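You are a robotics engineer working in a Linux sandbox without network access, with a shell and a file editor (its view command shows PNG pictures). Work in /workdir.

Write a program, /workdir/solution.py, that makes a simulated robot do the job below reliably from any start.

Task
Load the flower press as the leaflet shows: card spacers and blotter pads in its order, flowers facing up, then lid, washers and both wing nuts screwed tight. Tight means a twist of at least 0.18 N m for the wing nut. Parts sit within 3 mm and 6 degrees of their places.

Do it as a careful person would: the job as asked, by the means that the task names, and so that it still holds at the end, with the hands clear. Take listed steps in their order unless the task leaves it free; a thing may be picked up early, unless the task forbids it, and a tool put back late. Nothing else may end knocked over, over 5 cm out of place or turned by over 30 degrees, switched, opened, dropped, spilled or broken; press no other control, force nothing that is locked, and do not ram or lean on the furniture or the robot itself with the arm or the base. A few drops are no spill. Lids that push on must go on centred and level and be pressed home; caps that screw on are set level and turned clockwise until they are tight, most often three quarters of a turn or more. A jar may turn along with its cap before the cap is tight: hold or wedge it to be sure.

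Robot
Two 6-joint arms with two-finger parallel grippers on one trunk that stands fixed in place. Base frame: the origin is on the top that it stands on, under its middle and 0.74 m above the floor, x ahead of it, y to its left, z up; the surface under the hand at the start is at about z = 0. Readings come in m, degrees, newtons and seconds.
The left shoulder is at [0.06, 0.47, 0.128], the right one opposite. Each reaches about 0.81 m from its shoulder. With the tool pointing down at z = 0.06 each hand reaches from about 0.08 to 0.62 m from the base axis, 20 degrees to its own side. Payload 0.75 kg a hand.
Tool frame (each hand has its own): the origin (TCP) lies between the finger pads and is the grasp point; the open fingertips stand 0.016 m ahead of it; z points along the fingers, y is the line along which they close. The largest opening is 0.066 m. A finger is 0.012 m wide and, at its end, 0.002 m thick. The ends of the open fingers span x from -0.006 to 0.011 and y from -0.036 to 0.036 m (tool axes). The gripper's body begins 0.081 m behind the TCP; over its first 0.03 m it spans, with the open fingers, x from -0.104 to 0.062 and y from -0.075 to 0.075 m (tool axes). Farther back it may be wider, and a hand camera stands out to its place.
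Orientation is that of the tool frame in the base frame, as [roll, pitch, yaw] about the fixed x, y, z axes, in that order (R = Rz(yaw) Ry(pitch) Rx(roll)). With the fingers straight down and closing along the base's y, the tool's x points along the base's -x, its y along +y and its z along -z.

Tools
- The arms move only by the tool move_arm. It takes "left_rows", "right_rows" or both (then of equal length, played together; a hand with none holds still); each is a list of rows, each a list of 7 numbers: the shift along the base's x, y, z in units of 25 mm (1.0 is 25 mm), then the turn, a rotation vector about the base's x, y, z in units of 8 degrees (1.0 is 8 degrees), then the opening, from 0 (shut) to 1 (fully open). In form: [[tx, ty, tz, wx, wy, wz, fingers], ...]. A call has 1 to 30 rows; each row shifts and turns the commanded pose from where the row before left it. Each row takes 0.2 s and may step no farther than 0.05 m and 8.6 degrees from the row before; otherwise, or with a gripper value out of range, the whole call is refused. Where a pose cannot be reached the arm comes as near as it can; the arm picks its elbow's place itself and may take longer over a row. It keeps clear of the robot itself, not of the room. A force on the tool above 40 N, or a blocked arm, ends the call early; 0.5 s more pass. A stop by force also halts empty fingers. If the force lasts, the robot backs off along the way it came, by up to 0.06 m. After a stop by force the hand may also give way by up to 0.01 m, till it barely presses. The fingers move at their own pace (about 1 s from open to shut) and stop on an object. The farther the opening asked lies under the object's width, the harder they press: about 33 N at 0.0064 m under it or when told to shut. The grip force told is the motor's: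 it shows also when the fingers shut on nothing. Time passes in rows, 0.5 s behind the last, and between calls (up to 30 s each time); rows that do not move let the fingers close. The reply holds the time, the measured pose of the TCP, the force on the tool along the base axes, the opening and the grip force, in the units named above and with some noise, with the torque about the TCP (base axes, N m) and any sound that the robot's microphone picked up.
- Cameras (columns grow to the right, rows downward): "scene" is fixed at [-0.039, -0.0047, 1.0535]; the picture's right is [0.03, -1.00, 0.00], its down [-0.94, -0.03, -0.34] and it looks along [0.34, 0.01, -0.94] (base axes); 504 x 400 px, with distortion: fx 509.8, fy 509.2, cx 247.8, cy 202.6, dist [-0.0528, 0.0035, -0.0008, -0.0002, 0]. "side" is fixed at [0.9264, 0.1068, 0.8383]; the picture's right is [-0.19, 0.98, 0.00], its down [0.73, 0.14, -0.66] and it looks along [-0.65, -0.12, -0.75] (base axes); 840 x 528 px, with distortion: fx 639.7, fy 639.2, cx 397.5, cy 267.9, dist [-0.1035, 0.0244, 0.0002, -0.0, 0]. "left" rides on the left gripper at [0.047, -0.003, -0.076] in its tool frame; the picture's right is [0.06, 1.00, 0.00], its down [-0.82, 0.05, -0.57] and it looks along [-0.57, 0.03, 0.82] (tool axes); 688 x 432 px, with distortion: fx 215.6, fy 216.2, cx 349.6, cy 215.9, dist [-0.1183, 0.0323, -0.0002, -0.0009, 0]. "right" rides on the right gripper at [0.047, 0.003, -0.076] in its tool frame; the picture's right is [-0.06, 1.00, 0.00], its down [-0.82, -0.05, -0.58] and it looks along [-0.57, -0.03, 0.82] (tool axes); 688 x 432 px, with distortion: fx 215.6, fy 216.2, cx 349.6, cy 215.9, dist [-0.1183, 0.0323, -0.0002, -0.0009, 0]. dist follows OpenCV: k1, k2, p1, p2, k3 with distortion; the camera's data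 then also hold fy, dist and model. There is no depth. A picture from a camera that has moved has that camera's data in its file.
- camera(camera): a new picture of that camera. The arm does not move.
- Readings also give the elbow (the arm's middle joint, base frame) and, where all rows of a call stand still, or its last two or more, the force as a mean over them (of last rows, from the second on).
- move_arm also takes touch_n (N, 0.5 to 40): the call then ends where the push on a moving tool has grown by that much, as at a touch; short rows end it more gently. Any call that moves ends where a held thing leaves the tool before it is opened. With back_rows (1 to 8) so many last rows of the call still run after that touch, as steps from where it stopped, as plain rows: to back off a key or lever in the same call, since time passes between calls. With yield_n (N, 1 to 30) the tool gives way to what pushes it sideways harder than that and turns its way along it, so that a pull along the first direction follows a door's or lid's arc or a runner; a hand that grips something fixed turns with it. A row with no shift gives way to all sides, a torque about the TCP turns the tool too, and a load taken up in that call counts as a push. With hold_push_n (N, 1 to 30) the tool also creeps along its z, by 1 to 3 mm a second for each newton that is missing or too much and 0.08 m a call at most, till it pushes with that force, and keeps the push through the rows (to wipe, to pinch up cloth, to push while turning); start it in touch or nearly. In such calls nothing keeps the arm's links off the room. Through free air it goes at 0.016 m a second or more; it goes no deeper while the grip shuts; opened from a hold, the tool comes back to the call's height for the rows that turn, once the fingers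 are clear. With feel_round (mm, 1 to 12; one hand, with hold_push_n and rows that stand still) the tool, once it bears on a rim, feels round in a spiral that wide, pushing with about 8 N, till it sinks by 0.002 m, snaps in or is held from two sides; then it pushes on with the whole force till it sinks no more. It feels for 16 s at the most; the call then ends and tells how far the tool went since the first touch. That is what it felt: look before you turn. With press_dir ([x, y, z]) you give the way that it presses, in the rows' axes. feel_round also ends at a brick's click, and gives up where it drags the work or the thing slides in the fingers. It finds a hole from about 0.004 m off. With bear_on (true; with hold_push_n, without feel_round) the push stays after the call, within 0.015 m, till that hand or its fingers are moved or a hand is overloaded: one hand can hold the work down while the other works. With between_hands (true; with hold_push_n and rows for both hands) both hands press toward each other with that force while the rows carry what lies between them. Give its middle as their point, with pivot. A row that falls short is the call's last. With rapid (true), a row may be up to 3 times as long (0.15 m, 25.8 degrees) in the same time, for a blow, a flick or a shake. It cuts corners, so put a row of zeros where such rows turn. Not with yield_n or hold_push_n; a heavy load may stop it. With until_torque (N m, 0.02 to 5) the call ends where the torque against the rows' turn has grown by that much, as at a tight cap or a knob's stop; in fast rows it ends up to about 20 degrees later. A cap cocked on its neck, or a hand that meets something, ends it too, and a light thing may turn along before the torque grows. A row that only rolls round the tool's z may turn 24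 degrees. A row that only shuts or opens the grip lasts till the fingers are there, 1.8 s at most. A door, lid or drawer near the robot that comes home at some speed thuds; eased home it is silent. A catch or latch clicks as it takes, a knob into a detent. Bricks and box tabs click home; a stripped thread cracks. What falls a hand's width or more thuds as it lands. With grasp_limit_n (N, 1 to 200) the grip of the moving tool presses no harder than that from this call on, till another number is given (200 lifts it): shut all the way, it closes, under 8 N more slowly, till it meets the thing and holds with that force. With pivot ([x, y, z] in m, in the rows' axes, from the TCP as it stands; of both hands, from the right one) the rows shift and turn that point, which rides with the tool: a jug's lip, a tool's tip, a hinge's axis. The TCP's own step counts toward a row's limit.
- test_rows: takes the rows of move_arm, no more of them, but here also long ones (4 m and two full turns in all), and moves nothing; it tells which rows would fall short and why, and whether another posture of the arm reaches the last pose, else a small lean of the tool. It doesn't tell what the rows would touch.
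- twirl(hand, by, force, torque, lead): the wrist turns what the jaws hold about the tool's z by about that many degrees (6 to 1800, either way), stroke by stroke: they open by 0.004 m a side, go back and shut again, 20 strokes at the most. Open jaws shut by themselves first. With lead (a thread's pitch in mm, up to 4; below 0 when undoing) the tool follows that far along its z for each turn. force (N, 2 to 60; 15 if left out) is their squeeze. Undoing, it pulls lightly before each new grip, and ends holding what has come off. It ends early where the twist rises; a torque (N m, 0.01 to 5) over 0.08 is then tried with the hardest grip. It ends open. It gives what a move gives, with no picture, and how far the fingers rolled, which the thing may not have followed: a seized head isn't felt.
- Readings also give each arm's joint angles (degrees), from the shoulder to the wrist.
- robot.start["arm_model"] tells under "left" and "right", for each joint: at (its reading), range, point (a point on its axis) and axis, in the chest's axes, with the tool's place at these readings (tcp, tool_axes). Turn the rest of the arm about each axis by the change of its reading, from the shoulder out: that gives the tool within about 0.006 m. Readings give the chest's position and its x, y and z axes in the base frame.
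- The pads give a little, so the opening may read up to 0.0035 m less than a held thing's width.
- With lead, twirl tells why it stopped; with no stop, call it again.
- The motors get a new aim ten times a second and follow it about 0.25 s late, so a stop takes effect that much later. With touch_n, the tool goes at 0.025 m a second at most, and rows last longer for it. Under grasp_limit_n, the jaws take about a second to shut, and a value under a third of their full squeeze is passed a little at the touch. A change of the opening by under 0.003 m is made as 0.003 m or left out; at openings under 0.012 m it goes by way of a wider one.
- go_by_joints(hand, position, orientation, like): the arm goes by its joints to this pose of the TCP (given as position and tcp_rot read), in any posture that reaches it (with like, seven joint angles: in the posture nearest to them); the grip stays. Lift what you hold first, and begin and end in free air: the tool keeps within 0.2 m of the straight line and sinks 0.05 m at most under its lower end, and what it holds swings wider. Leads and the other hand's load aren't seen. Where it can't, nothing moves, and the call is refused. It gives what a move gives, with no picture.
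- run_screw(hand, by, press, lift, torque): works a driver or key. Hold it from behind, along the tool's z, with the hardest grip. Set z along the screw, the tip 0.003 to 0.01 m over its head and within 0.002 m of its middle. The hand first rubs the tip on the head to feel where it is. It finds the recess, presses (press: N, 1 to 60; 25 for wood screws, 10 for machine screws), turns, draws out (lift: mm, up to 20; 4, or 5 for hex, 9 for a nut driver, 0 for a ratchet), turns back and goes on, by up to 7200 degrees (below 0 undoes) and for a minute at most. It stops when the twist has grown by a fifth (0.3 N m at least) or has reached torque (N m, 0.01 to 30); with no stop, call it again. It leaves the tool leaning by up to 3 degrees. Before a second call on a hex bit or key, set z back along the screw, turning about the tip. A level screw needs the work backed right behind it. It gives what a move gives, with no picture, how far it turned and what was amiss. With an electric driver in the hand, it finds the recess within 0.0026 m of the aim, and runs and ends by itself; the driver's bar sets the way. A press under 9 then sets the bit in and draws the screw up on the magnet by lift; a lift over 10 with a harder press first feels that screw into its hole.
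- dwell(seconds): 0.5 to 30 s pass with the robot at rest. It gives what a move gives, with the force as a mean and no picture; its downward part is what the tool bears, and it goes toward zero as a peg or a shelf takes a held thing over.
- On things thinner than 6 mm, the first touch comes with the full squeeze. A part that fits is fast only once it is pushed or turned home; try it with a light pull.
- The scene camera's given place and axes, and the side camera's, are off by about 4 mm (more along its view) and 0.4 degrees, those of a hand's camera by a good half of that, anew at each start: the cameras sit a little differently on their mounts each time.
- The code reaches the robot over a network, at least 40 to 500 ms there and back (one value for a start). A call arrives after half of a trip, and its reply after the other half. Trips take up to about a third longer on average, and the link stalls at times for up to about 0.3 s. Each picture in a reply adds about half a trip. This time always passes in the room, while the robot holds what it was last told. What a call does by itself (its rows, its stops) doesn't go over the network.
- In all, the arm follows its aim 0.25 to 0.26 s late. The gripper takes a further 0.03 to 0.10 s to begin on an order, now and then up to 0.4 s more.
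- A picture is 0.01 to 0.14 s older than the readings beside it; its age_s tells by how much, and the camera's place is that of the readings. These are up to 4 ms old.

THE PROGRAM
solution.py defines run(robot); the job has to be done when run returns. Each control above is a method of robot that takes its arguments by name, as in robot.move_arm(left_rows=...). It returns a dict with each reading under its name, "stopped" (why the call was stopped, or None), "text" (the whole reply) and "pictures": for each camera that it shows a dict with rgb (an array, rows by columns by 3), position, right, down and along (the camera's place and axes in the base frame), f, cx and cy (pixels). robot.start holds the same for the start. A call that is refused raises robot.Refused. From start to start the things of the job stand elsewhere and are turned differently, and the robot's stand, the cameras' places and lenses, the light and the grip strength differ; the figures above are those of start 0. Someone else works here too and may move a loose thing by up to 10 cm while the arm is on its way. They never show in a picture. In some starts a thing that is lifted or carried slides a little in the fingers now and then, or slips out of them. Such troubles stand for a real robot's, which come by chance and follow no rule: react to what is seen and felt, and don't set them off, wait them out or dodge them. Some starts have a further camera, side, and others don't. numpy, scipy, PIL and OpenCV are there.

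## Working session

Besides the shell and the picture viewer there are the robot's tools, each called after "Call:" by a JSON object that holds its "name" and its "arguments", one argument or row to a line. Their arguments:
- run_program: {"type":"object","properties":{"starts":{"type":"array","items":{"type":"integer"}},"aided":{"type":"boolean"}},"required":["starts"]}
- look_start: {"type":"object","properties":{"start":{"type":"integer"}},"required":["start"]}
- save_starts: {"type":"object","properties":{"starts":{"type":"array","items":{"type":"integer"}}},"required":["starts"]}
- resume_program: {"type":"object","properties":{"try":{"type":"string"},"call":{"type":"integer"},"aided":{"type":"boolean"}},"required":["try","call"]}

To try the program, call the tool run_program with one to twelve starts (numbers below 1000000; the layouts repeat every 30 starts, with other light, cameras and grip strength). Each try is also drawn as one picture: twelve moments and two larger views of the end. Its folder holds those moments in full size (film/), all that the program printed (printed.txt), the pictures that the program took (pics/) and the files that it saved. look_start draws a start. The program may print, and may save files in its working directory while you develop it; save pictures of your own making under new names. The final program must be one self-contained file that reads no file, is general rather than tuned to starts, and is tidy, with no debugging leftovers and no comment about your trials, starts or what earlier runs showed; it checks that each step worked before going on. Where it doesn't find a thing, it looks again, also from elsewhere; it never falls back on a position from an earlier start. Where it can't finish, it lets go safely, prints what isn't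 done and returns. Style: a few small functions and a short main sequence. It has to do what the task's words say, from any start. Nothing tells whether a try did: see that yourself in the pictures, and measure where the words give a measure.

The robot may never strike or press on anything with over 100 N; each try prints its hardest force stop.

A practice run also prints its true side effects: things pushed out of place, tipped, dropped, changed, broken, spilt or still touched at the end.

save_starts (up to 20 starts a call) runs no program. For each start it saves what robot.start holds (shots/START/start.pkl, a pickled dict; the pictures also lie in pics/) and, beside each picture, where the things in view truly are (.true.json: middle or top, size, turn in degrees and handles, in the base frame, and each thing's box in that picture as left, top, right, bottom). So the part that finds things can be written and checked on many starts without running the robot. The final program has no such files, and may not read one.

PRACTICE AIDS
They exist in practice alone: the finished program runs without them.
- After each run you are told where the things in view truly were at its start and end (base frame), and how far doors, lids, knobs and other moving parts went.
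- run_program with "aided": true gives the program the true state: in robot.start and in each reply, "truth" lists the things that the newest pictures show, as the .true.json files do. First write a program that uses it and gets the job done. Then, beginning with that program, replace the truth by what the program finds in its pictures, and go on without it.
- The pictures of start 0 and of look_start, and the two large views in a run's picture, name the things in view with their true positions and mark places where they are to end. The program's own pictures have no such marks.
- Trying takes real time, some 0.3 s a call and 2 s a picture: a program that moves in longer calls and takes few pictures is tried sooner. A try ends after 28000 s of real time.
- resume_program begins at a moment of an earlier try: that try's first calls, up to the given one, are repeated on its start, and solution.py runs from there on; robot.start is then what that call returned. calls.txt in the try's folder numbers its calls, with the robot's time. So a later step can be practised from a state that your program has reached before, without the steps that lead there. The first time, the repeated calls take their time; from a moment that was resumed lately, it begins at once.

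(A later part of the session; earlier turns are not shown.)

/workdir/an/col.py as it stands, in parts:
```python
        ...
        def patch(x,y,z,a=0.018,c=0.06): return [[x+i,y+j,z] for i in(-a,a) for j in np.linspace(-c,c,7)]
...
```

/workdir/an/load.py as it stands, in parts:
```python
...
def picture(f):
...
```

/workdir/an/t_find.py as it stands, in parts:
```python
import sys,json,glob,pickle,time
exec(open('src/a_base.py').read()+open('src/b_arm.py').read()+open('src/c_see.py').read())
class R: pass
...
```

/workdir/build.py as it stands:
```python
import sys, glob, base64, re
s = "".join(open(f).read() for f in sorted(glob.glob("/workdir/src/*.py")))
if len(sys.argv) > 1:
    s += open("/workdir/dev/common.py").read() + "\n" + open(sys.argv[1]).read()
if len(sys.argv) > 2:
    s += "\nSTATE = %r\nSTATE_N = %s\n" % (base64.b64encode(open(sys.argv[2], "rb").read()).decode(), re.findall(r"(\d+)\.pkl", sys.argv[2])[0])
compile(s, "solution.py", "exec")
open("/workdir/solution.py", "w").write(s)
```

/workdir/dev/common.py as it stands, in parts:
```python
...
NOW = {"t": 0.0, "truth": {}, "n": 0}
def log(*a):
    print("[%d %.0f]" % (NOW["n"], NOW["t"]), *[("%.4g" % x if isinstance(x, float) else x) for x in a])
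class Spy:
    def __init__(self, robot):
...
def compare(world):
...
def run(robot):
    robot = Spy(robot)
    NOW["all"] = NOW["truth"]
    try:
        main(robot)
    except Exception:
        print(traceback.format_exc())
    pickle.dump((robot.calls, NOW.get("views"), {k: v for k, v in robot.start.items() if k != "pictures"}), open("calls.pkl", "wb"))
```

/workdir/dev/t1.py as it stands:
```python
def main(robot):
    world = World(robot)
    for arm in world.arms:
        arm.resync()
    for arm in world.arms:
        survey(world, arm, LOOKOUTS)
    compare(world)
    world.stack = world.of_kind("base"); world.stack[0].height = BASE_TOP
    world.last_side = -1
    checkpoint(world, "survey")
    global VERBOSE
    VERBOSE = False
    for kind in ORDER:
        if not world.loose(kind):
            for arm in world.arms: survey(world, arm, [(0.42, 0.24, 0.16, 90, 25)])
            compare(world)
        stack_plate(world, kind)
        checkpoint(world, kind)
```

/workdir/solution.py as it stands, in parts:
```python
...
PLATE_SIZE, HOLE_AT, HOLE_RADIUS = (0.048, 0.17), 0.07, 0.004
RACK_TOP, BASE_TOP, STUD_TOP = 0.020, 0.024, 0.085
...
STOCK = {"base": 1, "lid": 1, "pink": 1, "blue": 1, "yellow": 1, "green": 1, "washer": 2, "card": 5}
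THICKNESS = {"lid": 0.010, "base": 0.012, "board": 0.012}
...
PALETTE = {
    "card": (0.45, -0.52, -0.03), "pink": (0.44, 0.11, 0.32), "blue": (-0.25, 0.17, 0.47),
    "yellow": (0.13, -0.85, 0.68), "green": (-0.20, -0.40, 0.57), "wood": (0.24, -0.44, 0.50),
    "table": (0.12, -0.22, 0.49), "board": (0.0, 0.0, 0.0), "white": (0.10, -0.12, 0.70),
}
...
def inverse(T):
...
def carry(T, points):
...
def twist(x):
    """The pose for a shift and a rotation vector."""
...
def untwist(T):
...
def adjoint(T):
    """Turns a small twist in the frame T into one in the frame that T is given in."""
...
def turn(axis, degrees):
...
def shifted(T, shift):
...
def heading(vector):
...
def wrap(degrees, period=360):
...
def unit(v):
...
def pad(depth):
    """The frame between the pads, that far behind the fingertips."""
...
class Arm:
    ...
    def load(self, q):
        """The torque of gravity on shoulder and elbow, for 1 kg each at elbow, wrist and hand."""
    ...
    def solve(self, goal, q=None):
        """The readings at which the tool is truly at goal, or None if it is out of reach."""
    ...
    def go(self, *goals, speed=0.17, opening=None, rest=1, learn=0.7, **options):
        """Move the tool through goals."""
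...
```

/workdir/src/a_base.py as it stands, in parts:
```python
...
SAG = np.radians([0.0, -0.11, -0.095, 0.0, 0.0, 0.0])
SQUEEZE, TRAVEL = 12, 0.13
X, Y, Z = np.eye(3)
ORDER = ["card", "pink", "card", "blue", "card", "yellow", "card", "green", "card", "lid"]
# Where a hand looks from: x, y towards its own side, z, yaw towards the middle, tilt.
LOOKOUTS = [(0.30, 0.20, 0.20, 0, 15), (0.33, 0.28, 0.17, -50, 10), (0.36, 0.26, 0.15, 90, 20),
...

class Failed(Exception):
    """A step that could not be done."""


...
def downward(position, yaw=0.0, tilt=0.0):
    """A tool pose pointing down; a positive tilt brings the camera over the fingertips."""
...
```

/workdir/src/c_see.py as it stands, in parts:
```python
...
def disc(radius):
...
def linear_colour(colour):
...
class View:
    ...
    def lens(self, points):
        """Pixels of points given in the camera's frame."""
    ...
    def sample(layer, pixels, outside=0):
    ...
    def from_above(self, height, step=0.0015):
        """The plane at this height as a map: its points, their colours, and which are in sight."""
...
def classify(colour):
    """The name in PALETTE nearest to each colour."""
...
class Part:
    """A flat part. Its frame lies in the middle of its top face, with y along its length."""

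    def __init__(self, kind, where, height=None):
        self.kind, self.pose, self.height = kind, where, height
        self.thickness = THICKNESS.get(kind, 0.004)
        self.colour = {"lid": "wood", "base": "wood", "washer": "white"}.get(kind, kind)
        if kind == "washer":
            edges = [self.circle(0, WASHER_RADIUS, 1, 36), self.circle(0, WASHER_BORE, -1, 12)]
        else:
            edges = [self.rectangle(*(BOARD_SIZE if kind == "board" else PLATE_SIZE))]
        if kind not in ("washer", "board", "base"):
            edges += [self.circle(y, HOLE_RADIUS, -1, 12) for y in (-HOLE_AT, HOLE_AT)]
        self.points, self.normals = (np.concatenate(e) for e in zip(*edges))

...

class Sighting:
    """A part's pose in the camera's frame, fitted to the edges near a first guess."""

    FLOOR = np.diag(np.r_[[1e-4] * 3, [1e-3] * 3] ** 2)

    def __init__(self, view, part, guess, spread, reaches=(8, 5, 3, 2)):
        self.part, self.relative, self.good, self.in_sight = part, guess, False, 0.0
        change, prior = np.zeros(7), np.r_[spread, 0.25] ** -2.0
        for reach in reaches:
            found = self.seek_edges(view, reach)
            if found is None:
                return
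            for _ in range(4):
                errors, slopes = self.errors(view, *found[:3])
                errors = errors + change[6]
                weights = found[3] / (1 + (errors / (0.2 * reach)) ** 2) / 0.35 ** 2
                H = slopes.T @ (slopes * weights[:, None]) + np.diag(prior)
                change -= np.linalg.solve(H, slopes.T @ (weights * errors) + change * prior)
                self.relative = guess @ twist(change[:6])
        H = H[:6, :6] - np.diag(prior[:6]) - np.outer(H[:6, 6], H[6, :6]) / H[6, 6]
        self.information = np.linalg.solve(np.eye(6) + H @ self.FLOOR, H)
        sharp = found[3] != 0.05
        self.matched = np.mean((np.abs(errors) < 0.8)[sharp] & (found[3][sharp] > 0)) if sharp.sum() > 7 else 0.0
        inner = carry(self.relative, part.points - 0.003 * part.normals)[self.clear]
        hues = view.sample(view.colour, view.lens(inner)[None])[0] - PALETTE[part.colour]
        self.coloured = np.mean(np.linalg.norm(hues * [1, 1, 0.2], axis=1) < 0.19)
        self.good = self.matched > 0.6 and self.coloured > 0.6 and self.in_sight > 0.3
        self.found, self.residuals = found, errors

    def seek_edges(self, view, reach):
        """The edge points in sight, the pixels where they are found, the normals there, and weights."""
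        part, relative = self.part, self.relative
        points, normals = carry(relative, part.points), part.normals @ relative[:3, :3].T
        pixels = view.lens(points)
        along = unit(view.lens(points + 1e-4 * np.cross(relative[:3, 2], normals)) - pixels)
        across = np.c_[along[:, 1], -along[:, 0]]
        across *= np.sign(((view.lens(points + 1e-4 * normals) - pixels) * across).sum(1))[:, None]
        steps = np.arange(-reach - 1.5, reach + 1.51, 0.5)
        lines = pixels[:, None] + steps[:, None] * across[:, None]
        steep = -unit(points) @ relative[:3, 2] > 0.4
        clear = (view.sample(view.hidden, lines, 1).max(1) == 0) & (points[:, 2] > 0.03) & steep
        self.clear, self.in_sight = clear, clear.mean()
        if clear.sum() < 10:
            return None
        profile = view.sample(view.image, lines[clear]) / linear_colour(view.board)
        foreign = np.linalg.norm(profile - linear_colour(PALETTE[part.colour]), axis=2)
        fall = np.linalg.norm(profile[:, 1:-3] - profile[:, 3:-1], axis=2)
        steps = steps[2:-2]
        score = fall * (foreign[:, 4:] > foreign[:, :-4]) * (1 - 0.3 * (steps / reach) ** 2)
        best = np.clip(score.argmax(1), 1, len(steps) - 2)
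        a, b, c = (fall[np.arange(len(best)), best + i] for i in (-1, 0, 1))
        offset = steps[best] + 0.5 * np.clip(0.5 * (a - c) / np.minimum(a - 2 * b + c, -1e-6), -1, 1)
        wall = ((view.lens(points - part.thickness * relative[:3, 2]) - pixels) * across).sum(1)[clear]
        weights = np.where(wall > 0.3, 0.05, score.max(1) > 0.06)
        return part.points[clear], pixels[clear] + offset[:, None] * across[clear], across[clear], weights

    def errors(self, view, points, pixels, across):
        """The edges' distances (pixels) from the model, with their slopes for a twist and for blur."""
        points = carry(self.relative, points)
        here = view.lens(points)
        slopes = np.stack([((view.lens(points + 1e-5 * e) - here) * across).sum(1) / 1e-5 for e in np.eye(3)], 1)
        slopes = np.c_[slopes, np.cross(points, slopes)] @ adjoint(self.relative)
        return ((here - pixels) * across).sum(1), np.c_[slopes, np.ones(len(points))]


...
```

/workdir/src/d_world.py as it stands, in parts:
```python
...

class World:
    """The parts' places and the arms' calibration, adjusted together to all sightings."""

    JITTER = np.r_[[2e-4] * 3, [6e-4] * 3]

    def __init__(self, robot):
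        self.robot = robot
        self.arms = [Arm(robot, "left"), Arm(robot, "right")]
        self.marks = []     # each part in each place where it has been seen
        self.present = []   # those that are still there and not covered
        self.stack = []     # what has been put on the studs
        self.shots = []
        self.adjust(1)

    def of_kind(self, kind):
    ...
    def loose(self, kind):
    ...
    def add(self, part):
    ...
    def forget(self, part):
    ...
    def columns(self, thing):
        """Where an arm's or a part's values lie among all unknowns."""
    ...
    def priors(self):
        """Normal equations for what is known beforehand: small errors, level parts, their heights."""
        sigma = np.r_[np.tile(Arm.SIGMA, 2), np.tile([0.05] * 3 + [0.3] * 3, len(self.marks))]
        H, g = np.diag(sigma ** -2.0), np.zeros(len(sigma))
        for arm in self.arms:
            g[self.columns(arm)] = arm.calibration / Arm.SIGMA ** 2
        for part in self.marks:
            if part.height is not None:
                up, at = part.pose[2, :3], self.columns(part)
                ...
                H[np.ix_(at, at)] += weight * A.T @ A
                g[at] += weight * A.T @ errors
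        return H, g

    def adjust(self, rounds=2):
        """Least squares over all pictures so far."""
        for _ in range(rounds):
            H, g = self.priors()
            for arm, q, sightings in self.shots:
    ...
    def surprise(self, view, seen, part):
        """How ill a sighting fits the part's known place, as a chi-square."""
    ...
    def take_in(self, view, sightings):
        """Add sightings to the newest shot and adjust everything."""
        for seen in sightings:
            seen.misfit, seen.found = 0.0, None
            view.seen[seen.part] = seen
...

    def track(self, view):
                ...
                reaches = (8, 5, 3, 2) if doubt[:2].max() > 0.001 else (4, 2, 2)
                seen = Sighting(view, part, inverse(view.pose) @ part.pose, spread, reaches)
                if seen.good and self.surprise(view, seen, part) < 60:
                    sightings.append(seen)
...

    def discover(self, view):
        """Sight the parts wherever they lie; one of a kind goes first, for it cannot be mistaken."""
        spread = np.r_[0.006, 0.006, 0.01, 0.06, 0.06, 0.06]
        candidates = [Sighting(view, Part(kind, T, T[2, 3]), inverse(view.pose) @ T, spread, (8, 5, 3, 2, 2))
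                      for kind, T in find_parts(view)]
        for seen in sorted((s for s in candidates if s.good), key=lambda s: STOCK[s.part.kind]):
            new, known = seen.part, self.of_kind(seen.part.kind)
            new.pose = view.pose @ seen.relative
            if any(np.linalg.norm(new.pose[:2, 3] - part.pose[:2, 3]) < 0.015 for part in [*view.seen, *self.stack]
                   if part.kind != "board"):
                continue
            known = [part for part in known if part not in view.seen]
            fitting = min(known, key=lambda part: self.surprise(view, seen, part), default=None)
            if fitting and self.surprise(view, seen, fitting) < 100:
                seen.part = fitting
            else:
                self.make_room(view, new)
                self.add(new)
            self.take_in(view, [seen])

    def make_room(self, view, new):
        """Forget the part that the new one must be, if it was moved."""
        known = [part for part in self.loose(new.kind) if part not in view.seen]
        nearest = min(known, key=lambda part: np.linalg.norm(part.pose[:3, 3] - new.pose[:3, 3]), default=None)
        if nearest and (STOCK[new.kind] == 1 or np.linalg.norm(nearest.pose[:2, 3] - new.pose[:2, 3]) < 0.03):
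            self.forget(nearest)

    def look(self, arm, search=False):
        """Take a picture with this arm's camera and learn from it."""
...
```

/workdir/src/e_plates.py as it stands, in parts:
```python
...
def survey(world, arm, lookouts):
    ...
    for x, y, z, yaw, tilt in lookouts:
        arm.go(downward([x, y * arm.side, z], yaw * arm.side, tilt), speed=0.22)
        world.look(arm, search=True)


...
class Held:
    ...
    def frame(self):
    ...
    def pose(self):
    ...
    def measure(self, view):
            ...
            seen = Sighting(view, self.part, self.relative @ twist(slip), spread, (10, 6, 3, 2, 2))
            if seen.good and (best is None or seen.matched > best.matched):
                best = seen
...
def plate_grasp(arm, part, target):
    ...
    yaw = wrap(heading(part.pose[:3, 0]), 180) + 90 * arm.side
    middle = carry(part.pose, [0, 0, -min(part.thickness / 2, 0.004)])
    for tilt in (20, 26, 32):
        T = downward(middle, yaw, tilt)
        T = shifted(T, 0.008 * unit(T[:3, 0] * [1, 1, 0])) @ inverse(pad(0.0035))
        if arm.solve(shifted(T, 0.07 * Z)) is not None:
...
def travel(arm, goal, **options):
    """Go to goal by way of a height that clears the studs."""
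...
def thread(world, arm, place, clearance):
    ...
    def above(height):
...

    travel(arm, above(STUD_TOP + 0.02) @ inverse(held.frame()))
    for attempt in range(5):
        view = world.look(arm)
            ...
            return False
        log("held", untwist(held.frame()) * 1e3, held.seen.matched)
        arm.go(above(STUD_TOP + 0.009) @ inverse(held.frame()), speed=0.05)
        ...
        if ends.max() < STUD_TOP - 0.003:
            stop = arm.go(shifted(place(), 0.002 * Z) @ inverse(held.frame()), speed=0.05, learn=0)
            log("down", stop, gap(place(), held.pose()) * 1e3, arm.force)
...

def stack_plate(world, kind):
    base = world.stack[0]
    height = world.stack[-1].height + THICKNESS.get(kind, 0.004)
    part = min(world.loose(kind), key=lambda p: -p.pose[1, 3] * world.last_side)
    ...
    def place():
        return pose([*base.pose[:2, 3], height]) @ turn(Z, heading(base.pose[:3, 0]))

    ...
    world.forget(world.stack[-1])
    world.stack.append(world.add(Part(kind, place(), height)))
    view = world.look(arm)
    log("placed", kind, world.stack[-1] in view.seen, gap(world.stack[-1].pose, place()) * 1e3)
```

View /workdir/v/a.png

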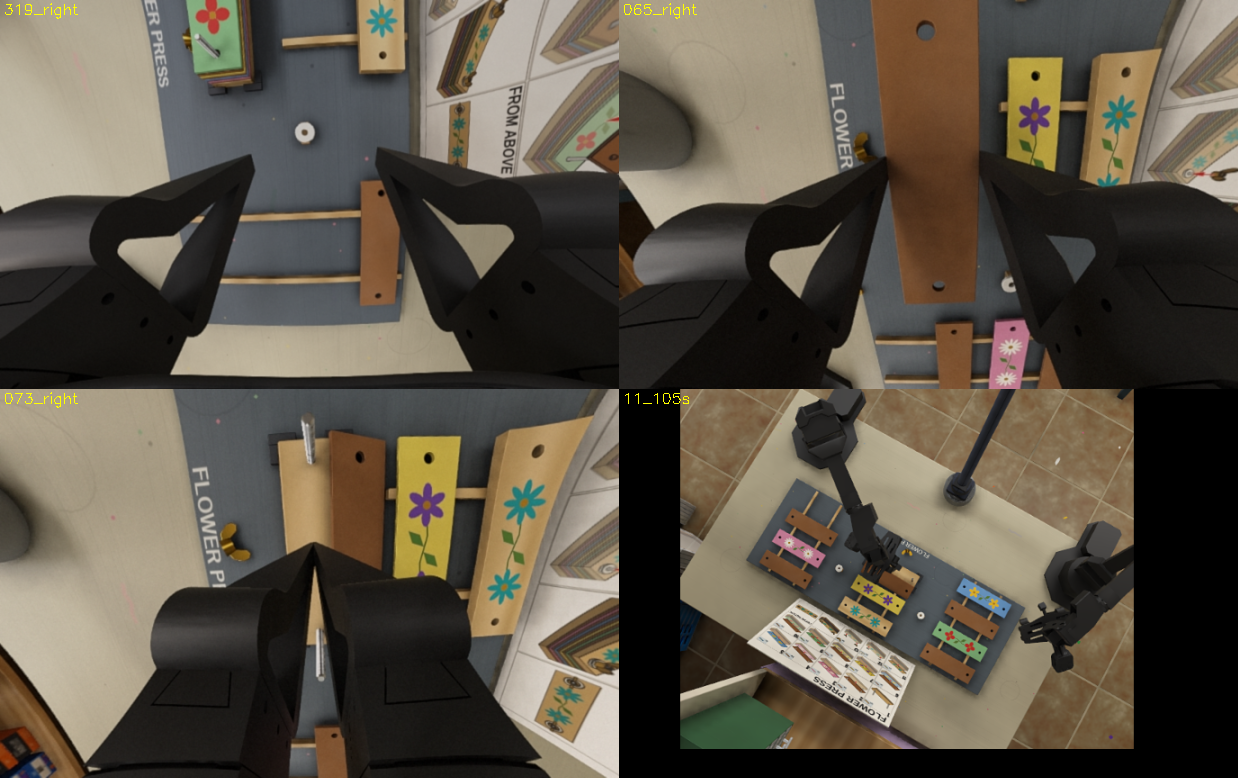

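```bash
cd /workdir
python3 - <<'E'
s=open('src/c_see.py').read()
a=s.index("class Sighting:")
s=s[:a]+'''class Sighting:
    """A part's pose in the camera's frame, fitted to the edges near a first guess."""

    FLOOR = np.diag(np.r_[[1e-4] * 3, [1e-3] * 3] ** 2)

    def __init__(self, view, part, guess, spread, reaches=(8, 5, 3, 2)):
        self.part, self.relative, self.matched, self.in_sight = part, guess, 0.0, 0.0
        change, prior = np.zeros(7), np.r_[spread, 0.25] ** -2.0
        for reach in reaches:
            found = self.seek(view, reach)
            if found is None:
                return
            for _ in range(4):
                errors, slopes = self.errors(view, *found[:3])
                errors = errors + change[6]
                weights = found[3] / (1 + (errors / (0.2 * reach)) ** 2) / 0.35 ** 2
                H = slopes.T @ (slopes * weights[:, None]) + np.diag(prior)
                change -= np.linalg.solve(H, slopes.T @ (weights * errors) + change * prior)
                self.relative = guess @ twist(change[:6])
        H = H[:6, :6] - np.diag(prior[:6]) - np.outer(H[:6, 6], H[6, :6]) / H[6, 6]
        self.information = np.linalg.solve(np.eye(6) + H @ self.FLOOR, H)
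        self.matched = self.judge(view, errors, found[3])

    def seek(self, view, reach):
        """The edge points in sight, the pixels where they are found, the normals there, and weights."""
        part, relative = self.part, self.relative
        points, normals = carry(relative, part.points), part.normals @ relative[:3, :3].T
        pixels = view.lens(points)
        along = unit(view.lens(points + 1e-4 * np.cross(relative[:3, 2], normals)) - pixels)
        across = np.c_[along[:, 1], -along[:, 0]]
        across *= np.sign(((view.lens(points + 1e-4 * normals) - pixels) * across).sum(1))[:, None]
        steps = np.arange(-reach - 1.5, reach + 1.51, 0.5)
        lines = pixels[:, None] + steps[:, None] * across[:, None]
        steep = -unit(points) @ relative[:3, 2] > 0.4
        clear = (view.sample(view.hidden, lines, 1).max(1) == 0) & (points[:, 2] > 0.03) & steep
        self.clear, self.in_sight = clear, clear.mean()
        if clear.sum() < 10:
            return None
        profile = view.sample(view.image, lines[clear]) / linear_colour(view.board)
        foreign = np.linalg.norm(profile - linear_colour(PALETTE[part.colour]), axis=2)
        fall = np.linalg.norm(profile[:, 1:-3] - profile[:, 3:-1], axis=2)
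        steps = steps[2:-2]
        score = fall * (foreign[:, 4:] > foreign[:, :-4]) * (1 - 0.3 * (steps / reach) ** 2)
        best = np.clip(score.argmax(1), 1, len(steps) - 2)
        a, b, c = (fall[np.arange(len(best)), best + i] for i in (-1, 0, 1))
        offset = steps[best] + 0.5 * np.clip(0.5 * (a - c) / np.minimum(a - 2 * b + c, -1e-6), -1, 1)
        wall = ((view.lens(points - part.thickness * relative[:3, 2]) - pixels) * across).sum(1)[clear]
        self.sharp = wall < 0.3
        weights = (score.max(1) > 0.06) * np.where(self.sharp, 1, 0.03)
        return part.points[clear], pixels[clear] + offset[:, None] * across[clear], across[clear], weights

    def errors(self, view, points, pixels, across):
        """The edges' distances (pixels) from the model, with their slopes for a twist and for blur."""
        points = carry(self.relative, points)
        here = view.lens(points)
        slopes = np.stack([((view.lens(points + 1e-5 * e) - here) * across).sum(1) / 1e-5 for e in np.eye(3)], 1)
        slopes = np.c_[slopes, np.cross(points, slopes)] @ adjoint(self.relative)
        return ((here - pixels) * across).sum(1), np.c_[slopes, np.ones(len(points))]

    def judge(self, view, errors, weights):
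        """The least of the shares that match: of the colour, the edges along it and those across it."""
        part = self.part
        inner = carry(self.relative, part.points - 0.003 * part.normals)[self.clear]
        hues = view.sample(view.colour, view.lens(inner)[None])[0] - PALETTE[part.colour]
        shares = [np.mean(np.linalg.norm(hues * [1, 1, 0.2], axis=1) < 0.19), 3 * self.in_sight]
        matches = (np.abs(errors) < 0.8) & (weights > 0)
        for axis in (0, 1):
            these = self.sharp & (np.abs(part.normals[self.clear, axis]) > 0.7)
            shares.append(matches[these].sum() / max(these.sum(), 6))
        return min(shares)


class StudSighting(Sighting):
    """The studs' middle lines, as they stand out from what is behind them."""

    def seek(self, view, reach):
        found, steps = [], np.arange(-0.008, 0.00801, 0.00025)
        for y in (-HOLE_AT, HOLE_AT):
            axis = np.array([[0, y, z] for z in np.arange(-0.001, -self.part.thickness, -0.001)])
            points = carry(self.relative, axis)
            sideways = np.cross(self.relative[:3, 2], unit(points[0]))
            slant, sideways = np.linalg.norm(sideways), unit(sideways)
            lines = view.lens(points[:, None] + steps[:, None] * sideways)
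            strip = view.sample(view.colour, lines) * [1, 1, 0.35]
            sides = strip[:, :7].mean(1), strip[:, -7:].mean(1)
            clear = view.sample(view.hidden, lines, 1).max(1) == 0
            clear &= (np.linalg.norm(sides[0] - sides[1], axis=1) < 0.07) & (points[:, 2] > 0.03)
            clear &= (axis[:, 2] + self.part.thickness) * slant > 0.0035
            if clear.sum() < 4 or np.linalg.norm(points[0]) > 0.22:
                continue
            apart = np.linalg.norm(strip - (sides[0] + sides[1])[:, None] / 2, axis=2)[clear]
            cover = np.clip(apart / (0.8 * np.median(apart[:, np.abs(steps) < 0.003], axis=1)[:, None] + 0.02), 0, 1)
            profile = cover.mean(0)
            boxes = np.convolve(profile - 0.5, np.ones(25), "same") * (np.abs(steps) < 0.003)
            inside = np.abs(steps - steps[boxes.argmax()]) < 0.0026
            near = np.abs(steps - steps[boxes.argmax()]) < 0.0045
            if profile[inside].mean() > 0.75 and profile[~near].mean() < 0.3:
                mass = np.clip((profile - 0.25) / 0.4, 0, 1) * near
                middle = np.flatnonzero(clear)[clear.sum() // 2]
                pixel = view.lens(points[middle] + steps @ mass / mass.sum() * sideways)
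                along = unit(view.lens(points[middle] + 1e-4 * self.relative[:3, 2]) - view.lens(points[middle]))
                found.append((axis[middle], pixel, [along[1], -along[0]], 1.0))
        return [np.array(column) for column in zip(*found)] or None

    def judge(self, view, errors, weights):
        return 1.0


def plate_guesses(view, corners):
    """Poses in the camera's frame of a plate that shows these corners, given as points on their rays."""
    rays = carry(inverse(view.pose), corners)
    outline = np.array([[1, 1, 0], [-1, 1, 0], [-1, -1, 0], [1, -1, 0]]) * np.r_[PLATE_SIZE, 0] / 2
    if np.cross(corners[1] - corners[0], corners[2] - corners[1])[2] < 0:
        rays = rays[::-1]
    if np.linalg.norm(corners[1] - corners[0]) > np.linalg.norm(corners[2] - corners[1]):
        rays = np.roll(rays, 1, 0)
    _, turns, shifts, _ = cv2.solvePnPGeneric(outline, rays[:, :2] / rays[:, 2:], np.eye(3), None,
                                              flags=cv2.SOLVEPNP_IPPE)
    return [twist(np.r_[shift.ravel(), rotation.ravel()]) for rotation, shift in zip(turns, shifts)]


def find_parts(view):
    """For each patch of a part's colour, guesses at what lies there: (kind, pose of the top face)."""
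    step, patches = 0.0015, []
    points, colour, visible = view.from_above(BASE_TOP, step)
    names = classify(colour)
    names[~visible | (colour[..., 2] < -0.6)] = "board"
    for name in ("card", "pink", "blue", "yellow", "green", "wood", "white"):
        mask = names == name if name != "white" else np.isin(names, ("white", "table")) & (colour[..., 2] > 0.25)
        mask = cv2.morphologyEx(mask.astype(np.uint8), cv2.MORPH_OPEN, disc(1))
        if name != "white":
            cv2.drawContours(mask, cv2.findContours(mask, cv2.RETR_EXTERNAL, cv2.CHAIN_APPROX_SIMPLE)[0], -1, 1, -1)
        mask = cv2.morphologyEx(cv2.morphologyEx(mask, cv2.MORPH_CLOSE, disc(3)), cv2.MORPH_OPEN, disc(4))
        for contour in cv2.findContours(mask, cv2.RETR_EXTERNAL, cv2.CHAIN_APPROX_NONE)[0]:
            box = cv2.boxPoints(cv2.minAreaRect(contour))[:, ::-1] * step + points[0, 0, :2]
            short, long = sorted([box[1] - box[0], box[2] - box[1]], key=np.linalg.norm)
            width, length = np.linalg.norm(short), np.linalg.norm(long)
            inside = cv2.drawContours(np.zeros_like(mask), [contour], -1, 1, -1)
            middle = np.r_[box.mean(0), BASE_TOP]
            if name == "white":
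                around = (cv2.dilate(inside, disc(9)) > cv2.dilate(inside, disc(4))) & visible
                if 0.016 < width and length < 0.034 and np.mean(colour[around][:, 2] < 0.25) > 0.4:
                    patches.append([("washer", pose(middle))])
            elif 0.022 < width < 0.11 and 0.11 < length < 0.3:
                printed = np.mean(colour[inside > 0][:, 0] < -0.2) > 0.03
                kind = name if name != "wood" else "lid" if printed else "base"
                guesses = level_guesses(view, kind, middle, short, long)
                hull = cv2.approxPolyN(cv2.convexHull(contour), 4, ensure_convex=True).reshape(-1, 2)
                if len(hull) == 4 and kind != "base":
                    corners = np.c_[hull[:, ::-1] * step + points[0, 0, :2], np.full(4, BASE_TOP)]
                    guesses += [view.pose @ T for T in plate_guesses(view, corners)]
                patches.append([(kind, T) for T in guesses])
    return patches


def level_guesses(view, kind, middle, short, long):
    """Poses of a plate on the rack that shares the middle or a corner with a patch."""
    spare = [(np.linalg.norm(side) - size) / 2 for side, size in zip((short, long), PLATE_SIZE)]
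    shifts = [[0.0] if abs(s) < 0.004 else [-s, s] for s in spare]
    eye, top = view.pose[:3, 3], RACK_TOP + THICKNESS["lid"] if kind == "lid" else BASE_TOP
    places = [middle + np.r_[a * unit(short) + b * unit(long), 0] for a in shifts[0] for b in shifts[1]]
    return [pose(p + (eye - p) * (top - BASE_TOP) / (eye[2] - BASE_TOP)) @ turn(Z, wrap(heading(long) - 90, 180))
            for p in places]
'''
s=s.replace('''    def __init__(self, kind, where, height=None):
        self.kind, self.pose, self.height = kind, where, height
''','''    def __init__(self, kind, where, height=None, anchor=None):
        self.kind, self.pose, self.height, self.anchor = kind, where, height, anchor
''')
open('src/c_see.py','w').write(s)

s=open('src/d_world.py').read()
s=s.replace('''                g[at] += weight * A.T @ errors
''','''                g[at] += weight * A.T @ errors
            if part.anchor:
                at = np.r_[self.columns(part), self.columns(part.anchor)]
                A = np.hstack([np.eye(6), -np.eye(6)])[[0, 1, 5]] / self.PLAY[:, None]
                H[np.ix_(at, at)] += A.T @ A
                g[at] += A.T @ (untwist(inverse(part.anchor.pose) @ part.pose)[[0, 1, 5]] / self.PLAY)
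''')
s=s.replace('''[6e-4] * 3]
''','''[6e-4] * 3]
    PLAY = np.array([7e-4, 7e-4, 0.008])
''')
s=s.replace('''                seen = Sighting(view, part, inverse(view.pose) @ part.pose, spread, reaches)
                if seen.good and self.surprise''','''                guess = inverse(view.pose) @ part.pose
                if part.kind == "studs":
                    seen = StudSighting(view, part, guess, spread, (8,))
                else:
                    seen = Sighting(view, part, guess, spread, reaches)
                if seen.matched > 0.7 and self.surprise''')
a=s.index("    def discover("); b=s.index("    def make_room(")
s=s[:a]+'''    def discover(self, view):
        """Sight the parts wherever they lie; one of a kind goes first, for it cannot be mistaken."""
        candidates = [sight_patch(view, guesses) for guesses in find_parts(view)]
        for seen in sorted(filter(None, candidates), key=lambda s: STOCK[s.part.kind]):
            new = seen.part
            if any(part.kind == new.kind and np.linalg.norm(new.pose[:2, 3] - part.pose[:2, 3]) < 0.015
                   for part in [*view.seen, *self.stack]) or (new.kind == "base" and self.stack):
                continue
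            known = [part for part in self.loose(new.kind) if part not in view.seen]
            fitting = min(known, key=lambda part: self.surprise(view, seen, part), default=None)
            if fitting and self.surprise(view, seen, fitting) < 150:
                seen.part = fitting
            else:
                new.pose = view.pose @ seen.relative
                self.make_room(view, new)
                self.add(new)
            self.take_in(view, [seen])

'''+s[b:]
s=s.replace('''class World:''','''def sight_patch(view, guesses):
    """The first of the guesses that the edges bear out."""
    spread = np.r_[0.006, 0.006, 0.012, 0.07, 0.1, 0.06]
    for kind, T in guesses:
        if wrap(heading(T[:3, 0]), 360) != wrap(heading(T[:3, 0]), 180):
            T = T @ turn(Z, 180)
        top = RACK_TOP + THICKNESS["lid"] if kind == "lid" else BASE_TOP
        seen = Sighting(view, Part(kind, T, top), inverse(view.pose) @ T, spread, (8, 5, 3, 2, 2))
        if seen.matched > 0.82:
            seen.part.pose = view.pose @ seen.relative
            return seen


class World:''').replace("if wrap(heading(T[:3, 0]), 360) != wrap(heading(T[:3, 0]), 180):","if T[0, 0] < 0:")
s=s.replace("            seen.misfit, seen.found = 0.0, None","            seen.misfit = 0.0")
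open('src/d_world.py','w').write(s)

s=open('src/e_plates.py').read()
s=s.replace("if seen.good and (best","if seen.matched > 0.65 and (best")
s=s.replace("inverse(pad(0.0035))","inverse(pad(0.007))")
s=s.replace("-min(part.thickness / 2, 0.004)]","0.002 - part.thickness]")
s=s.replace("shifted(place(), 0.002 * Z)","shifted(place(), 0.007 * Z)")
s=s.replace('''    travel(arm, above(STUD_TOP + 0.02) @ inverse(held.frame()))
''','''    travel(arm, shifted(above(STUD_TOP + 0.02), [-0.055, 0.02 * arm.side, 0]) @ inverse(held.frame()))
    world.look(arm)
    arm.go(above(STUD_TOP + 0.015) @ inverse(held.frame()), speed=0.1)
''')
s=s.replace('''    base = world.stack[0]
    height''','''    height''').replace('''        return pose([*base.pose[:2, 3], height]) @ turn(Z, heading(base.pose[:3, 0]))''','''        return pose([*world.studs.pose[:2, 3], height]) @ turn(Z, heading(world.studs.pose[:3, 0]))''')
s=s.replace('''    world.stack.append(world.add(Part(kind, place(), height)))
''','''    renew_studs(world, world.studs, height)
    world.stack.append(world.add(Part(kind, place(), height, world.studs)))
''')
s=s.replace('''def stack_plate(''','''def renew_studs(world, anchor, height):
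    """The base has play in its holders, so the studs are measured anew after each touch."""
    world.forget(world.studs)
    world.studs = world.add(Part("studs", shifted(anchor.pose, (STUD_TOP - anchor.pose[2, 3]) * Z), STUD_TOP, anchor))
    world.studs.thickness = STUD_TOP - height


def stack_plate(''')
s+='''    log("studs", untwist(inverse(world.stack[0].pose) @ world.studs.pose) * 1e3)
'''
s=s.replace('''        log("held", untwist''','''        log("studs", untwist(inverse(world.stack[0].pose) @ world.studs.pose) * 1e3)
        log("held", untwist''')
open('src/e_plates.py','w').write(s)
s=open('src/d_world.py').read()
s=s.replace("        self.shots = []\n","        self.studs, self.shots = None, []\n")
open('src/d_world.py','w').write(s)
s=open('dev/t1.py').read()
s=s.replace("    world.last_side = -1\n","    world.last_side = -1\n    renew_studs(world, world.stack[0], BASE_TOP)\n")
open('dev/t1.py','w').write(s)
E
python3 build.py dev/t1.py
cat > an/replay.py <<'E'
exec(open('/workdir/an/load.py').read())
run=sys.argv[1]
calls,views,start=pickle.load(open(run+'/calls.pkl','rb'))
class R: pass
r=R(); r.start=dict(start,pictures={n:picture(run+'/pics/000_%s.png'%n) for n in('left','right')})
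NOW['all']=start['truth']; w=World(r)
files=[f for f in sorted(glob.glob(run+'/pics/*.png')) if not f.split('/')[-1].startswith('000') and ('left' in f or 'right' in f)]
for i,(f,(n,name,q,P,b)) in enumerate(list(zip(files,views))[:int(sys.argv[2])]):
    a=[a for a in w.arms if a.name==name][0]; a.q=q; a.rest=lambda:None
    r.camera=lambda camera:{'pictures':{camera:picture(f)}}
    w.look(a,search=True)
    if i==9: compare(w)
compare(w)
E
for s in 0 2 5; do python3 an/replay.py runs/010_start$s 10; done
```

```text
[0 0] look left bl:1.00/1 gr:1.00/2 wa:1.00/1 missed [] 0.7s
[0 0] look left bl:1.00/2 ye:0.87/0 gr:1.00/1 wa:1.00/1 ca:0.96/1 missed [] 0.7s
[0 0] look left gr:1.00/0 wa:1.00/5 ca:1.00/1 bl:1.00/1 missed [] 0.7s
[0 0] look left ba:0.94/2 wa:1.00/1 ye:1.00/0 missed [] 0.6s
[0 0] look left bl:1.00/3 gr:1.00/1 li:0.98/3 ba:0.94/1 wa:1.00/3 ca:1.00/0 ye:1.00/1 missed [] 0.9s
[0 0] look right pi:1.00/12 wa:1.00/10 ca:0.98/0 missed ['yellow', 'base', 'lid'] 1.0s
[0 0] look right pi:1.00/10255 wa:1.00/358 ca:1.00/375 ca:1.00/5 missed ['card'] 1.1s
[0 0] look right  missed [] 0.5s
[0 0] look right  missed ['card'] 0.5s
[0 0] look right  missed ['card', 'card'] 0.4s
[0 0] 12 bl[-476.1  795.3] gr[-788.6  951.2] wa[ 1180.5 -1293.5] ye[-498.1 1542.2] ca[-632.   873.4] ba[-313.9 1451.3] li[-660.3 1623.3] pi[ 176.7 -971.9] ca[ 228.8 -714.4] wa[  820.3 -1313.8] ca[ 200.8 -831.7] ca[ 262.8 -656.1]
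[0 0] 12 bl[-476.1  795.3] gr[-788.6  951.2] wa[ 1180.5 -1293.5] ye[-498.1 1542.2] ca[-632.   873.4] ba[-313.9 1451.3] li[-660.3 1623.3] pi[ 176.7 -971.9] ca[ 228.8 -714.4] wa[  820.3 -1313.8] ca[ 200.8 -831.7] ca[ 262.8 -656.1]
[0 0] look left bl:1.00/1 gr:1.00/0 ca:1.00/1 missed [] 0.8s
[0 0] look left bl:1.00/0 gr:1.00/2 wa:1.00/1 ca:1.00/1 missed [] 0.8s
[0 0] look left gr:1.00/0 ca:0.96/1 bl:1.00/0 missed [] 0.7s
[0 0] look left ba:0.93/0 wa:1.00/0 wa:1.00/1 ca:0.94/0 bl:0.97/0 ca:0.95/0 missed [] 0.9s
[0 0] look left bl:1.00/1 ye:1.00/0 gr:1.00/0 wa:1.00/1 ca:0.98/1 ca:1.00/0 missed ['base'] 1.1s
[0 0] look right wa:1.00/2 ca:1.00/0 ye:1.00/1 missed ['base'] 0.8s
[0 0] look right pi:1.00/0 ye:0.83/0 li:1.00/0 wa:1.00/0 ca:0.98/1 ca:1.00/2 wa:0.92/0 missed [] 1.6s
[0 0] look right pi:1.00/2 wa:1.00/1 ca:0.98/5 ca:0.93/179 missed [] 1.2s
[0 0] look right ye:1.00/1 ba:0.96/1 wa:1.00/1 li:1.00/0 missed [] 1.5s
[0 0] look right ba:0.83/1 wa:1.00/2 wa:1.00/1 ye:1.00/0 li:1.00/0 missed [] 1.5s
[0 0] 12 bl[-2.2  0.8] gr[-2.2  0.7] ca[-2.2  0.7] wa[-2.3  0.6] ba[-2.2  0.7] wa[-2.4  0.8] ca[-2.2  0.5] ye[-2.4  0.7] ca[-2.6  0.9] pi[-2.4  0.8] li[-2.1  0.7] ca[-2.6  0.9]
[0 0] 12 bl[-2.2  0.8] gr[-2.2  0.7] ca[-2.2  0.7] wa[-2.3  0.6] ba[-2.2  0.7] wa[-2.4  0.8] ca[-2.2  0.5] ye[-2.4  0.7] ca[-2.6  0.9] pi[-2.4  0.8] li[-2.1  0.7] ca[-2.6  0.9]
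[0 0] look left bl:1.00/3 gr:1.00/2 ba:0.86/5 ca:0.91/4 missed [] 0.6s
[0 0] look left bl:0.91/2 gr:1.00/0 wa:1.00/1 ca:0.95/1 missed ['base'] 0.6s
[0 0] look left bl:1.00/3 gr:1.00/0 ca:1.00/0 ca:0.96/0 missed [] 0.5s
[0 0] look left wa:1.00/0 wa:1.00/2 ca:0.94/2 bl:0.98/0 ba:0.78/1 ca:0.78/1 missed [] 0.6s
[0 0] look left bl:1.00/5 gr:1.00/1 wa:1.00/1 ca:0.83/3 ca:0.96/2 missed ['base'] 0.8s
[0 0] look right wa:1.00/1 ca:0.98/1 missed ['blue', 'base', 'card'] 0.8s
[0 0] look right pi:1.00/0 ye:0.98/0 li:1.00/1 wa:1.00/0 ca:0.98/0 ca:1.00/0 wa:0.75/0 missed [] 1.4s
[0 0] look right pi:1.00/0 wa:1.00/3 ca:0.98/1 ca:0.85/2 missed [] 1.1s
[0 0] look right ye:1.00/0 ba:0.87/1 wa:1.00/0 li:0.95/0 missed ['pink'] 1.3s
[0 0] look right ye:1.00/1 wa:1.00/0 wa:1.00/1 ba:0.78/1 li:1.00/0 missed ['card', 'pink', 'card'] 1.5s
[0 0] 12 bl[-0.1  0.2] gr[-0.2  0.2] ba[0.  0.2] ca[-0.3  0.1] wa[-0.3 -0.1] ca[-0.2  0.1] wa[-0.1  0.6] ca[0.1 0.5] pi[0.1 0.7] ye[-0.1  0.4] li[-0.2  0.4] ca[-0.1  0.7]
[0 0] 12 bl[-0.1  0.2] gr[-0.2  0.2] ba[0.  0.2] ca[-0.3  0.1] wa[-0.3 -0.1] ca[-0.2  0.1] wa[-0.1  0.6] ca[0.1 0.5] pi[0.1 0.7] ye[-0.1  0.4] li[-0.2  0.4] ca[-0.1  0.7]
```

```bash
cd /workdir; python3 - <<'E'
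s=open('src/d_world.py').read()
s=s.replace('''            known = [part for part in self.loose(new.kind) if part not in view.seen]
            fitting =''','''            near = 0.12 if STOCK[new.kind] == 1 else 0.025
            new.pose = view.pose @ seen.relative
            known = [part for part in self.loose(new.kind) if part not in view.seen and apart(part, new) < near]
            fitting =''')
s=s.replace('''                new.pose = view.pose @ seen.relative
                self.make_room''','''                self.make_room''')
s=s.replace('''            if any(part.kind == new.kind and np.linalg.norm(new.pose[:2, 3] - part.pose[:2, 3]) < 0.015
                   for part in [*view.seen, *self.stack]) or (new.kind == "base" and self.stack):''','''            if any(part.kind == new.kind and apart(part, new) < 0.015
                   for part in [*view.seen, *self.stack]) or (new.kind == "base" and self.stack):''')
s=s.replace('''        nearest = min(known, key=lambda part: np.linalg.norm(part.pose[:3, 3] - new.pose[:3, 3]), default=None)
        if nearest and (STOCK[new.kind] == 1 or np.linalg.norm(nearest.pose[:2, 3] - new.pose[:2, 3]) < 0.03):''','''        nearest = min(known, key=lambda part: apart(part, new), default=None)
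        if nearest and (STOCK[new.kind] == 1 or apart(nearest, new) < 0.03):''')
s=s.replace('''def sight_patch(''','''def apart(part, other):
    return np.linalg.norm(part.pose[:2, 3] - other.pose[:2, 3])


def sight_patch(''')
s=s.replace('''        self.studs, self.shots = None, []''','''        self.studs, self.shots = None, []
        self.middle = np.array([0.31, 0.0, 0.0])''')
open('src/d_world.py','w').write(s)
s=open('src/a_base.py').read()
a=s.index("# Where a hand looks from"); b=s.index("class Failed")
s=s[:a]+'''# Where a hand looks from: ahead of the press, beside it on its own side, height, yaw, tilt.
LOOKOUTS = [(0.06, 0.06, 0.17, 90, 22), (0.12, 0.27, 0.15, 90, 20), (-0.03, 0.27, 0.15, 90, 10),
            (0.0, 0.24, 0.17, -50, 10), (-0.02, 0.20, 0.19, 0, 15), (-0.05, 0.05, 0.16, 20, 5)]


'''+s[b:]
s=s.replace("SQUEEZE, TRAVEL = 12,","SQUEEZE, TRAVEL = 200,")
open('src/a_base.py','w').write(s)
s=open('src/e_plates.py').read()
s=s.replace('''        arm.go(downward([x, y * arm.side, z], yaw * arm.side, tilt), speed=0.22)
        world.look(arm, search=True)
''','''        arm.go(downward(world.middle + [x, y * arm.side, z], yaw * arm.side, tilt), speed=0.22)
        world.look(arm, search=True)
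        for base in world.of_kind("base"):
            world.middle = base.pose[:3, 3] * [1, 1, 0]
''')
open('src/e_plates.py','w').write(s)
s=open('dev/t1.py').read()
s=s.replace("[(0.42, 0.24, 0.16, 90, 25)]","[(0.14, 0.29, 0.13, 90, 25)]")
open('dev/t1.py','w').write(s)
s=open('dev/common.py').read()
s=s.replace('''    print("[%d''','''    NOW.setdefault("log", []).append(" ".join(map(str, ["[%d''').replace('''else x) for x in a])
''','''else x) for x in a]])))
''')
s=s.replace('''        print(traceback.format_exc())
''','''        log(traceback.format_exc()); print(traceback.format_exc().splitlines()[-1])
    open("log.txt", "w").write("\\n".join(NOW["log"]) + "\\n")
''')
open('dev/common.py','w').write(s)
E
python3 build.py dev/t1.py; grep -n "def log" -A2 solution.py
```

```text
317:def log_colour(rgb):
318-    c = np.log(np.asarray(rgb, np.float32) + 2)
319-    return np.stack([c[..., 0] - c[..., 1], c[..., 2] - c[..., 1], c[..., 1]], -1)
--
977:def log(*a):
978-    NOW.setdefault("log", []).append(" ".join(map(str, ["[%d %.0f]" % (NOW["n"], NOW["t"]), *[("%.4g" % x if isinstance(x, float) else x) for x in a]])))
979-class Spy:
```

Call:
{"name": "run_program", "arguments": {
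  "starts": [0,2,5],
  "aided": true
}}

```text
start 0: the program ran to its end; ended at 432 s after 326 calls; force stops 0; side effects: fp lid is still touched; picture: runs/011_start0/film.png
truly, at the start (base frame, m): card spacer middle [0.342, 0.285, 0.022], turned -90.0 degrees; blotter pad middle [0.419, -0.295, 0.022], turned -90.0 degrees; card spacer middle [0.265, -0.295, 0.022], turned -90.0 degrees; blotter pad middle [0.265, 0.285, 0.022], turned -90.0 degrees; card spacer middle [0.496, 0.285, 0.022], turned -90.0 degrees; blotter pad middle [0.42, -0.005, 0.022], turned -90.0 degrees; card spacer middle [0.342, -0.295, 0.022], turned -90.0 degrees; blotter pad middle [0.419, 0.285, 0.022], turned -90.0 degrees; card spacer middle [0.496, -0.295, 0.022], turned -90.0 degrees; press lid middle [0.498, -0.005, 0.025], turned -90.0 degrees; nylon washer middle [0.41, 0.142, 0.022], turned -90.0 degrees; nylon washer middle [0.41, -0.152, 0.022], turned -90.0 degrees; wing nut middle [0.205, 0.136, 0.006], turned 159.0 degrees; wing nut middle [0.212, 0.001, 0.005], turned -90.0 degrees; press base middle [0.33, -0.005, 0.049], turned -90.0 degrees; flower press board middle [0.38, -0.005, 0.01], turned -90.0 degrees
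truly, at the end (base frame, m): card spacer middle [0.331, -0.007, 0.044], turned -90.0 degrees; blotter pad middle [0.33, -0.005, 0.032], turned -90.0 degrees; card spacer middle [0.331, -0.006, 0.051], turned -90.0 degrees; blotter pad middle [0.331, -0.007, 0.04], turned -90.0 degrees; card spacer middle [0.331, -0.007, 0.059], turned -90.0 degrees; blotter pad middle [0.331, -0.004, 0.047], turned -90.0 degrees; card spacer middle [0.33, -0.005, 0.036], turned -90.0 degrees; blotter pad middle [0.33, -0.007, 0.055], turned -90.0 degrees; card spacer middle [0.33, -0.005, 0.028], turned -90.0 degrees; press lid middle [0.5, -0.004, 0.04], turned -90.0 degrees; nylon washer middle [0.41, 0.142, 0.022], turned -90.0 degrees; nylon washer middle [0.41, -0.152, 0.022], turned -90.0 degrees; wing nut middle [0.205, 0.136, 0.006], turned 159.0 degrees; wing nut middle [0.212, 0.001, 0.005], turned -90.0 degrees; flower press board middle [0.38, -0.005, 0.01], turned -90.0 degrees; flower press leaflet middle [0.648, -0.005, 0.133], turned -90.0 degrees
<run_path>.Failed: the right hand cannot reach [ 0.5  -0.    0.13]

start 2: the program ran to its end; ended at 539 s after 337 calls; force stops 0; side effects: none; picture: runs/011_start2/film.png
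truly, at the start (base frame, m): card spacer middle [0.342, 0.235, 0.022], turned -90.0 degrees; blotter pad middle [0.419, -0.345, 0.022], turned -90.0 degrees; card spacer middle [0.265, -0.345, 0.022], turned -90.0 degrees; blotter pad middle [0.265, 0.235, 0.022], turned -90.0 degrees; card spacer middle [0.496, 0.235, 0.022], turned -90.0 degrees; blotter pad middle [0.42, -0.055, 0.022], turned -90.0 degrees; card spacer middle [0.342, -0.345, 0.022], turned -90.0 degrees; blotter pad middle [0.419, 0.235, 0.022], turned -90.0 degrees; card spacer middle [0.496, -0.345, 0.022], turned -90.0 degrees; press lid middle [0.498, -0.055, 0.025], turned -90.0 degrees; nylon washer middle [0.41, 0.092, 0.022], turned -90.0 degrees; nylon washer middle [0.41, -0.202, 0.022], turned -90.0 degrees; wing nut middle [0.285, -0.086, 0.017], turned 96.0 degrees; wing nut middle [0.206, -0.405, 0.006], turned -121.0 degrees; press base middle [0.33, -0.055, 0.049], turned -90.0 degrees; flower press board middle [0.38, -0.055, 0.01], turned -90.0 degrees
truly, at the end (base frame, m): card spacer middle [0.33, -0.056, 0.059], turned -90.0 degrees; blotter pad middle [0.33, -0.054, 0.032], turned -90.0 degrees; card spacer middle [0.328, -0.054, 0.028], turned -90.0 degrees; blotter pad middle [0.328, -0.056, 0.04], turned -90.0 degrees; card spacer middle [0.33, -0.054, 0.044], turned -90.0 degrees; blotter pad middle [0.33, -0.055, 0.047], turned -90.0 degrees; card spacer middle [0.328, -0.054, 0.036], turned -90.0 degrees; blotter pad middle [0.33, -0.057, 0.055], turned -91.0 degrees; card spacer middle [0.33, -0.055, 0.051], turned -91.0 degrees; press lid middle [0.329, -0.056, 0.066], turned -90.0 degrees; nylon washer middle [0.41, 0.092, 0.022], turned -90.0 degrees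; nylon washer middle [0.41, -0.202, 0.022], turned -90.0 degrees; wing nut middle [0.285, -0.086, 0.017], turned 96.0 degrees; wing nut middle [0.205, -0.406, 0.006], turned -121.0 degrees; press base middle [0.329, -0.055, 0.049], turned -90.0 degrees; flower press board middle [0.38, -0.055, 0.01], turned -90.0 degrees

start 5: the program ran to its end; ended at 504 s after 336 calls; force stops 0; side effects: none; picture: runs/011_start5/film.png
truly, at the start (base frame, m): card spacer middle [0.342, 0.235, 0.022], turned -90.0 degrees; blotter pad middle [0.419, -0.345, 0.022], turned -90.0 degrees; card spacer middle [0.265, -0.345, 0.022], turned -90.0 degrees; blotter pad middle [0.265, 0.235, 0.022], turned -90.0 degrees; card spacer middle [0.496, 0.235, 0.022], turned -90.0 degrees; blotter pad middle [0.42, -0.055, 0.022], turned -90.0 degrees; card spacer middle [0.342, -0.345, 0.022], turned -90.0 degrees; blotter pad middle [0.419, 0.235, 0.022], turned -90.0 degrees; card spacer middle [0.496, -0.345, 0.022], turned -90.0 degrees; press lid middle [0.498, -0.055, 0.025], turned -90.0 degrees; nylon washer middle [0.41, 0.092, 0.022], turned -90.0 degrees; nylon washer middle [0.41, -0.202, 0.022], turned -90.0 degrees; wing nut middle [0.259, -0.044, 0.017], turned 111.0 degrees; wing nut middle [0.213, -0.213, 0.008], turned 14.0 degrees; press base middle [0.33, -0.055, 0.049], turned -90.0 degrees; flower press board middle [0.38, -0.055, 0.01], turned -90.0 degrees
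truly, at the end (base frame, m): card spacer middle [0.331, -0.055, 0.059], turned -90.0 degrees; blotter pad middle [0.331, -0.056, 0.032], turned -90.0 degrees; card spacer middle [0.33, -0.056, 0.051], turned -90.0 degrees; card spacer middle [0.329, -0.057, 0.044], turned -90.0 degrees; blotter pad middle [0.329, -0.056, 0.047], turned -90.0 degrees; card spacer middle [0.331, -0.055, 0.028], turned -90.0 degrees; blotter pad middle [0.329, -0.055, 0.055], turned -90.0 degrees; card spacer middle [0.329, -0.056, 0.036], turned -90.0 degrees; press lid middle [0.33, -0.057, 0.066], turned -90.0 degrees; nylon washer middle [0.41, 0.092, 0.022], turned -90.0 degrees; nylon washer middle [0.41, -0.202, 0.022], turned -90.0 degrees; wing nut middle [0.259, -0.044, 0.017], turned 111.0 degrees; wing nut middle [0.213, -0.213, 0.008], turned 14.0 degrees; press base middle [0.33, -0.056, 0.049], turned -90.0 degrees; flower press board middle [0.38, -0.055, 0.01], turned -90.0 degrees; flower press leaflet middle [0.648, -0.055, 0.133], turned -90.0 degrees
```

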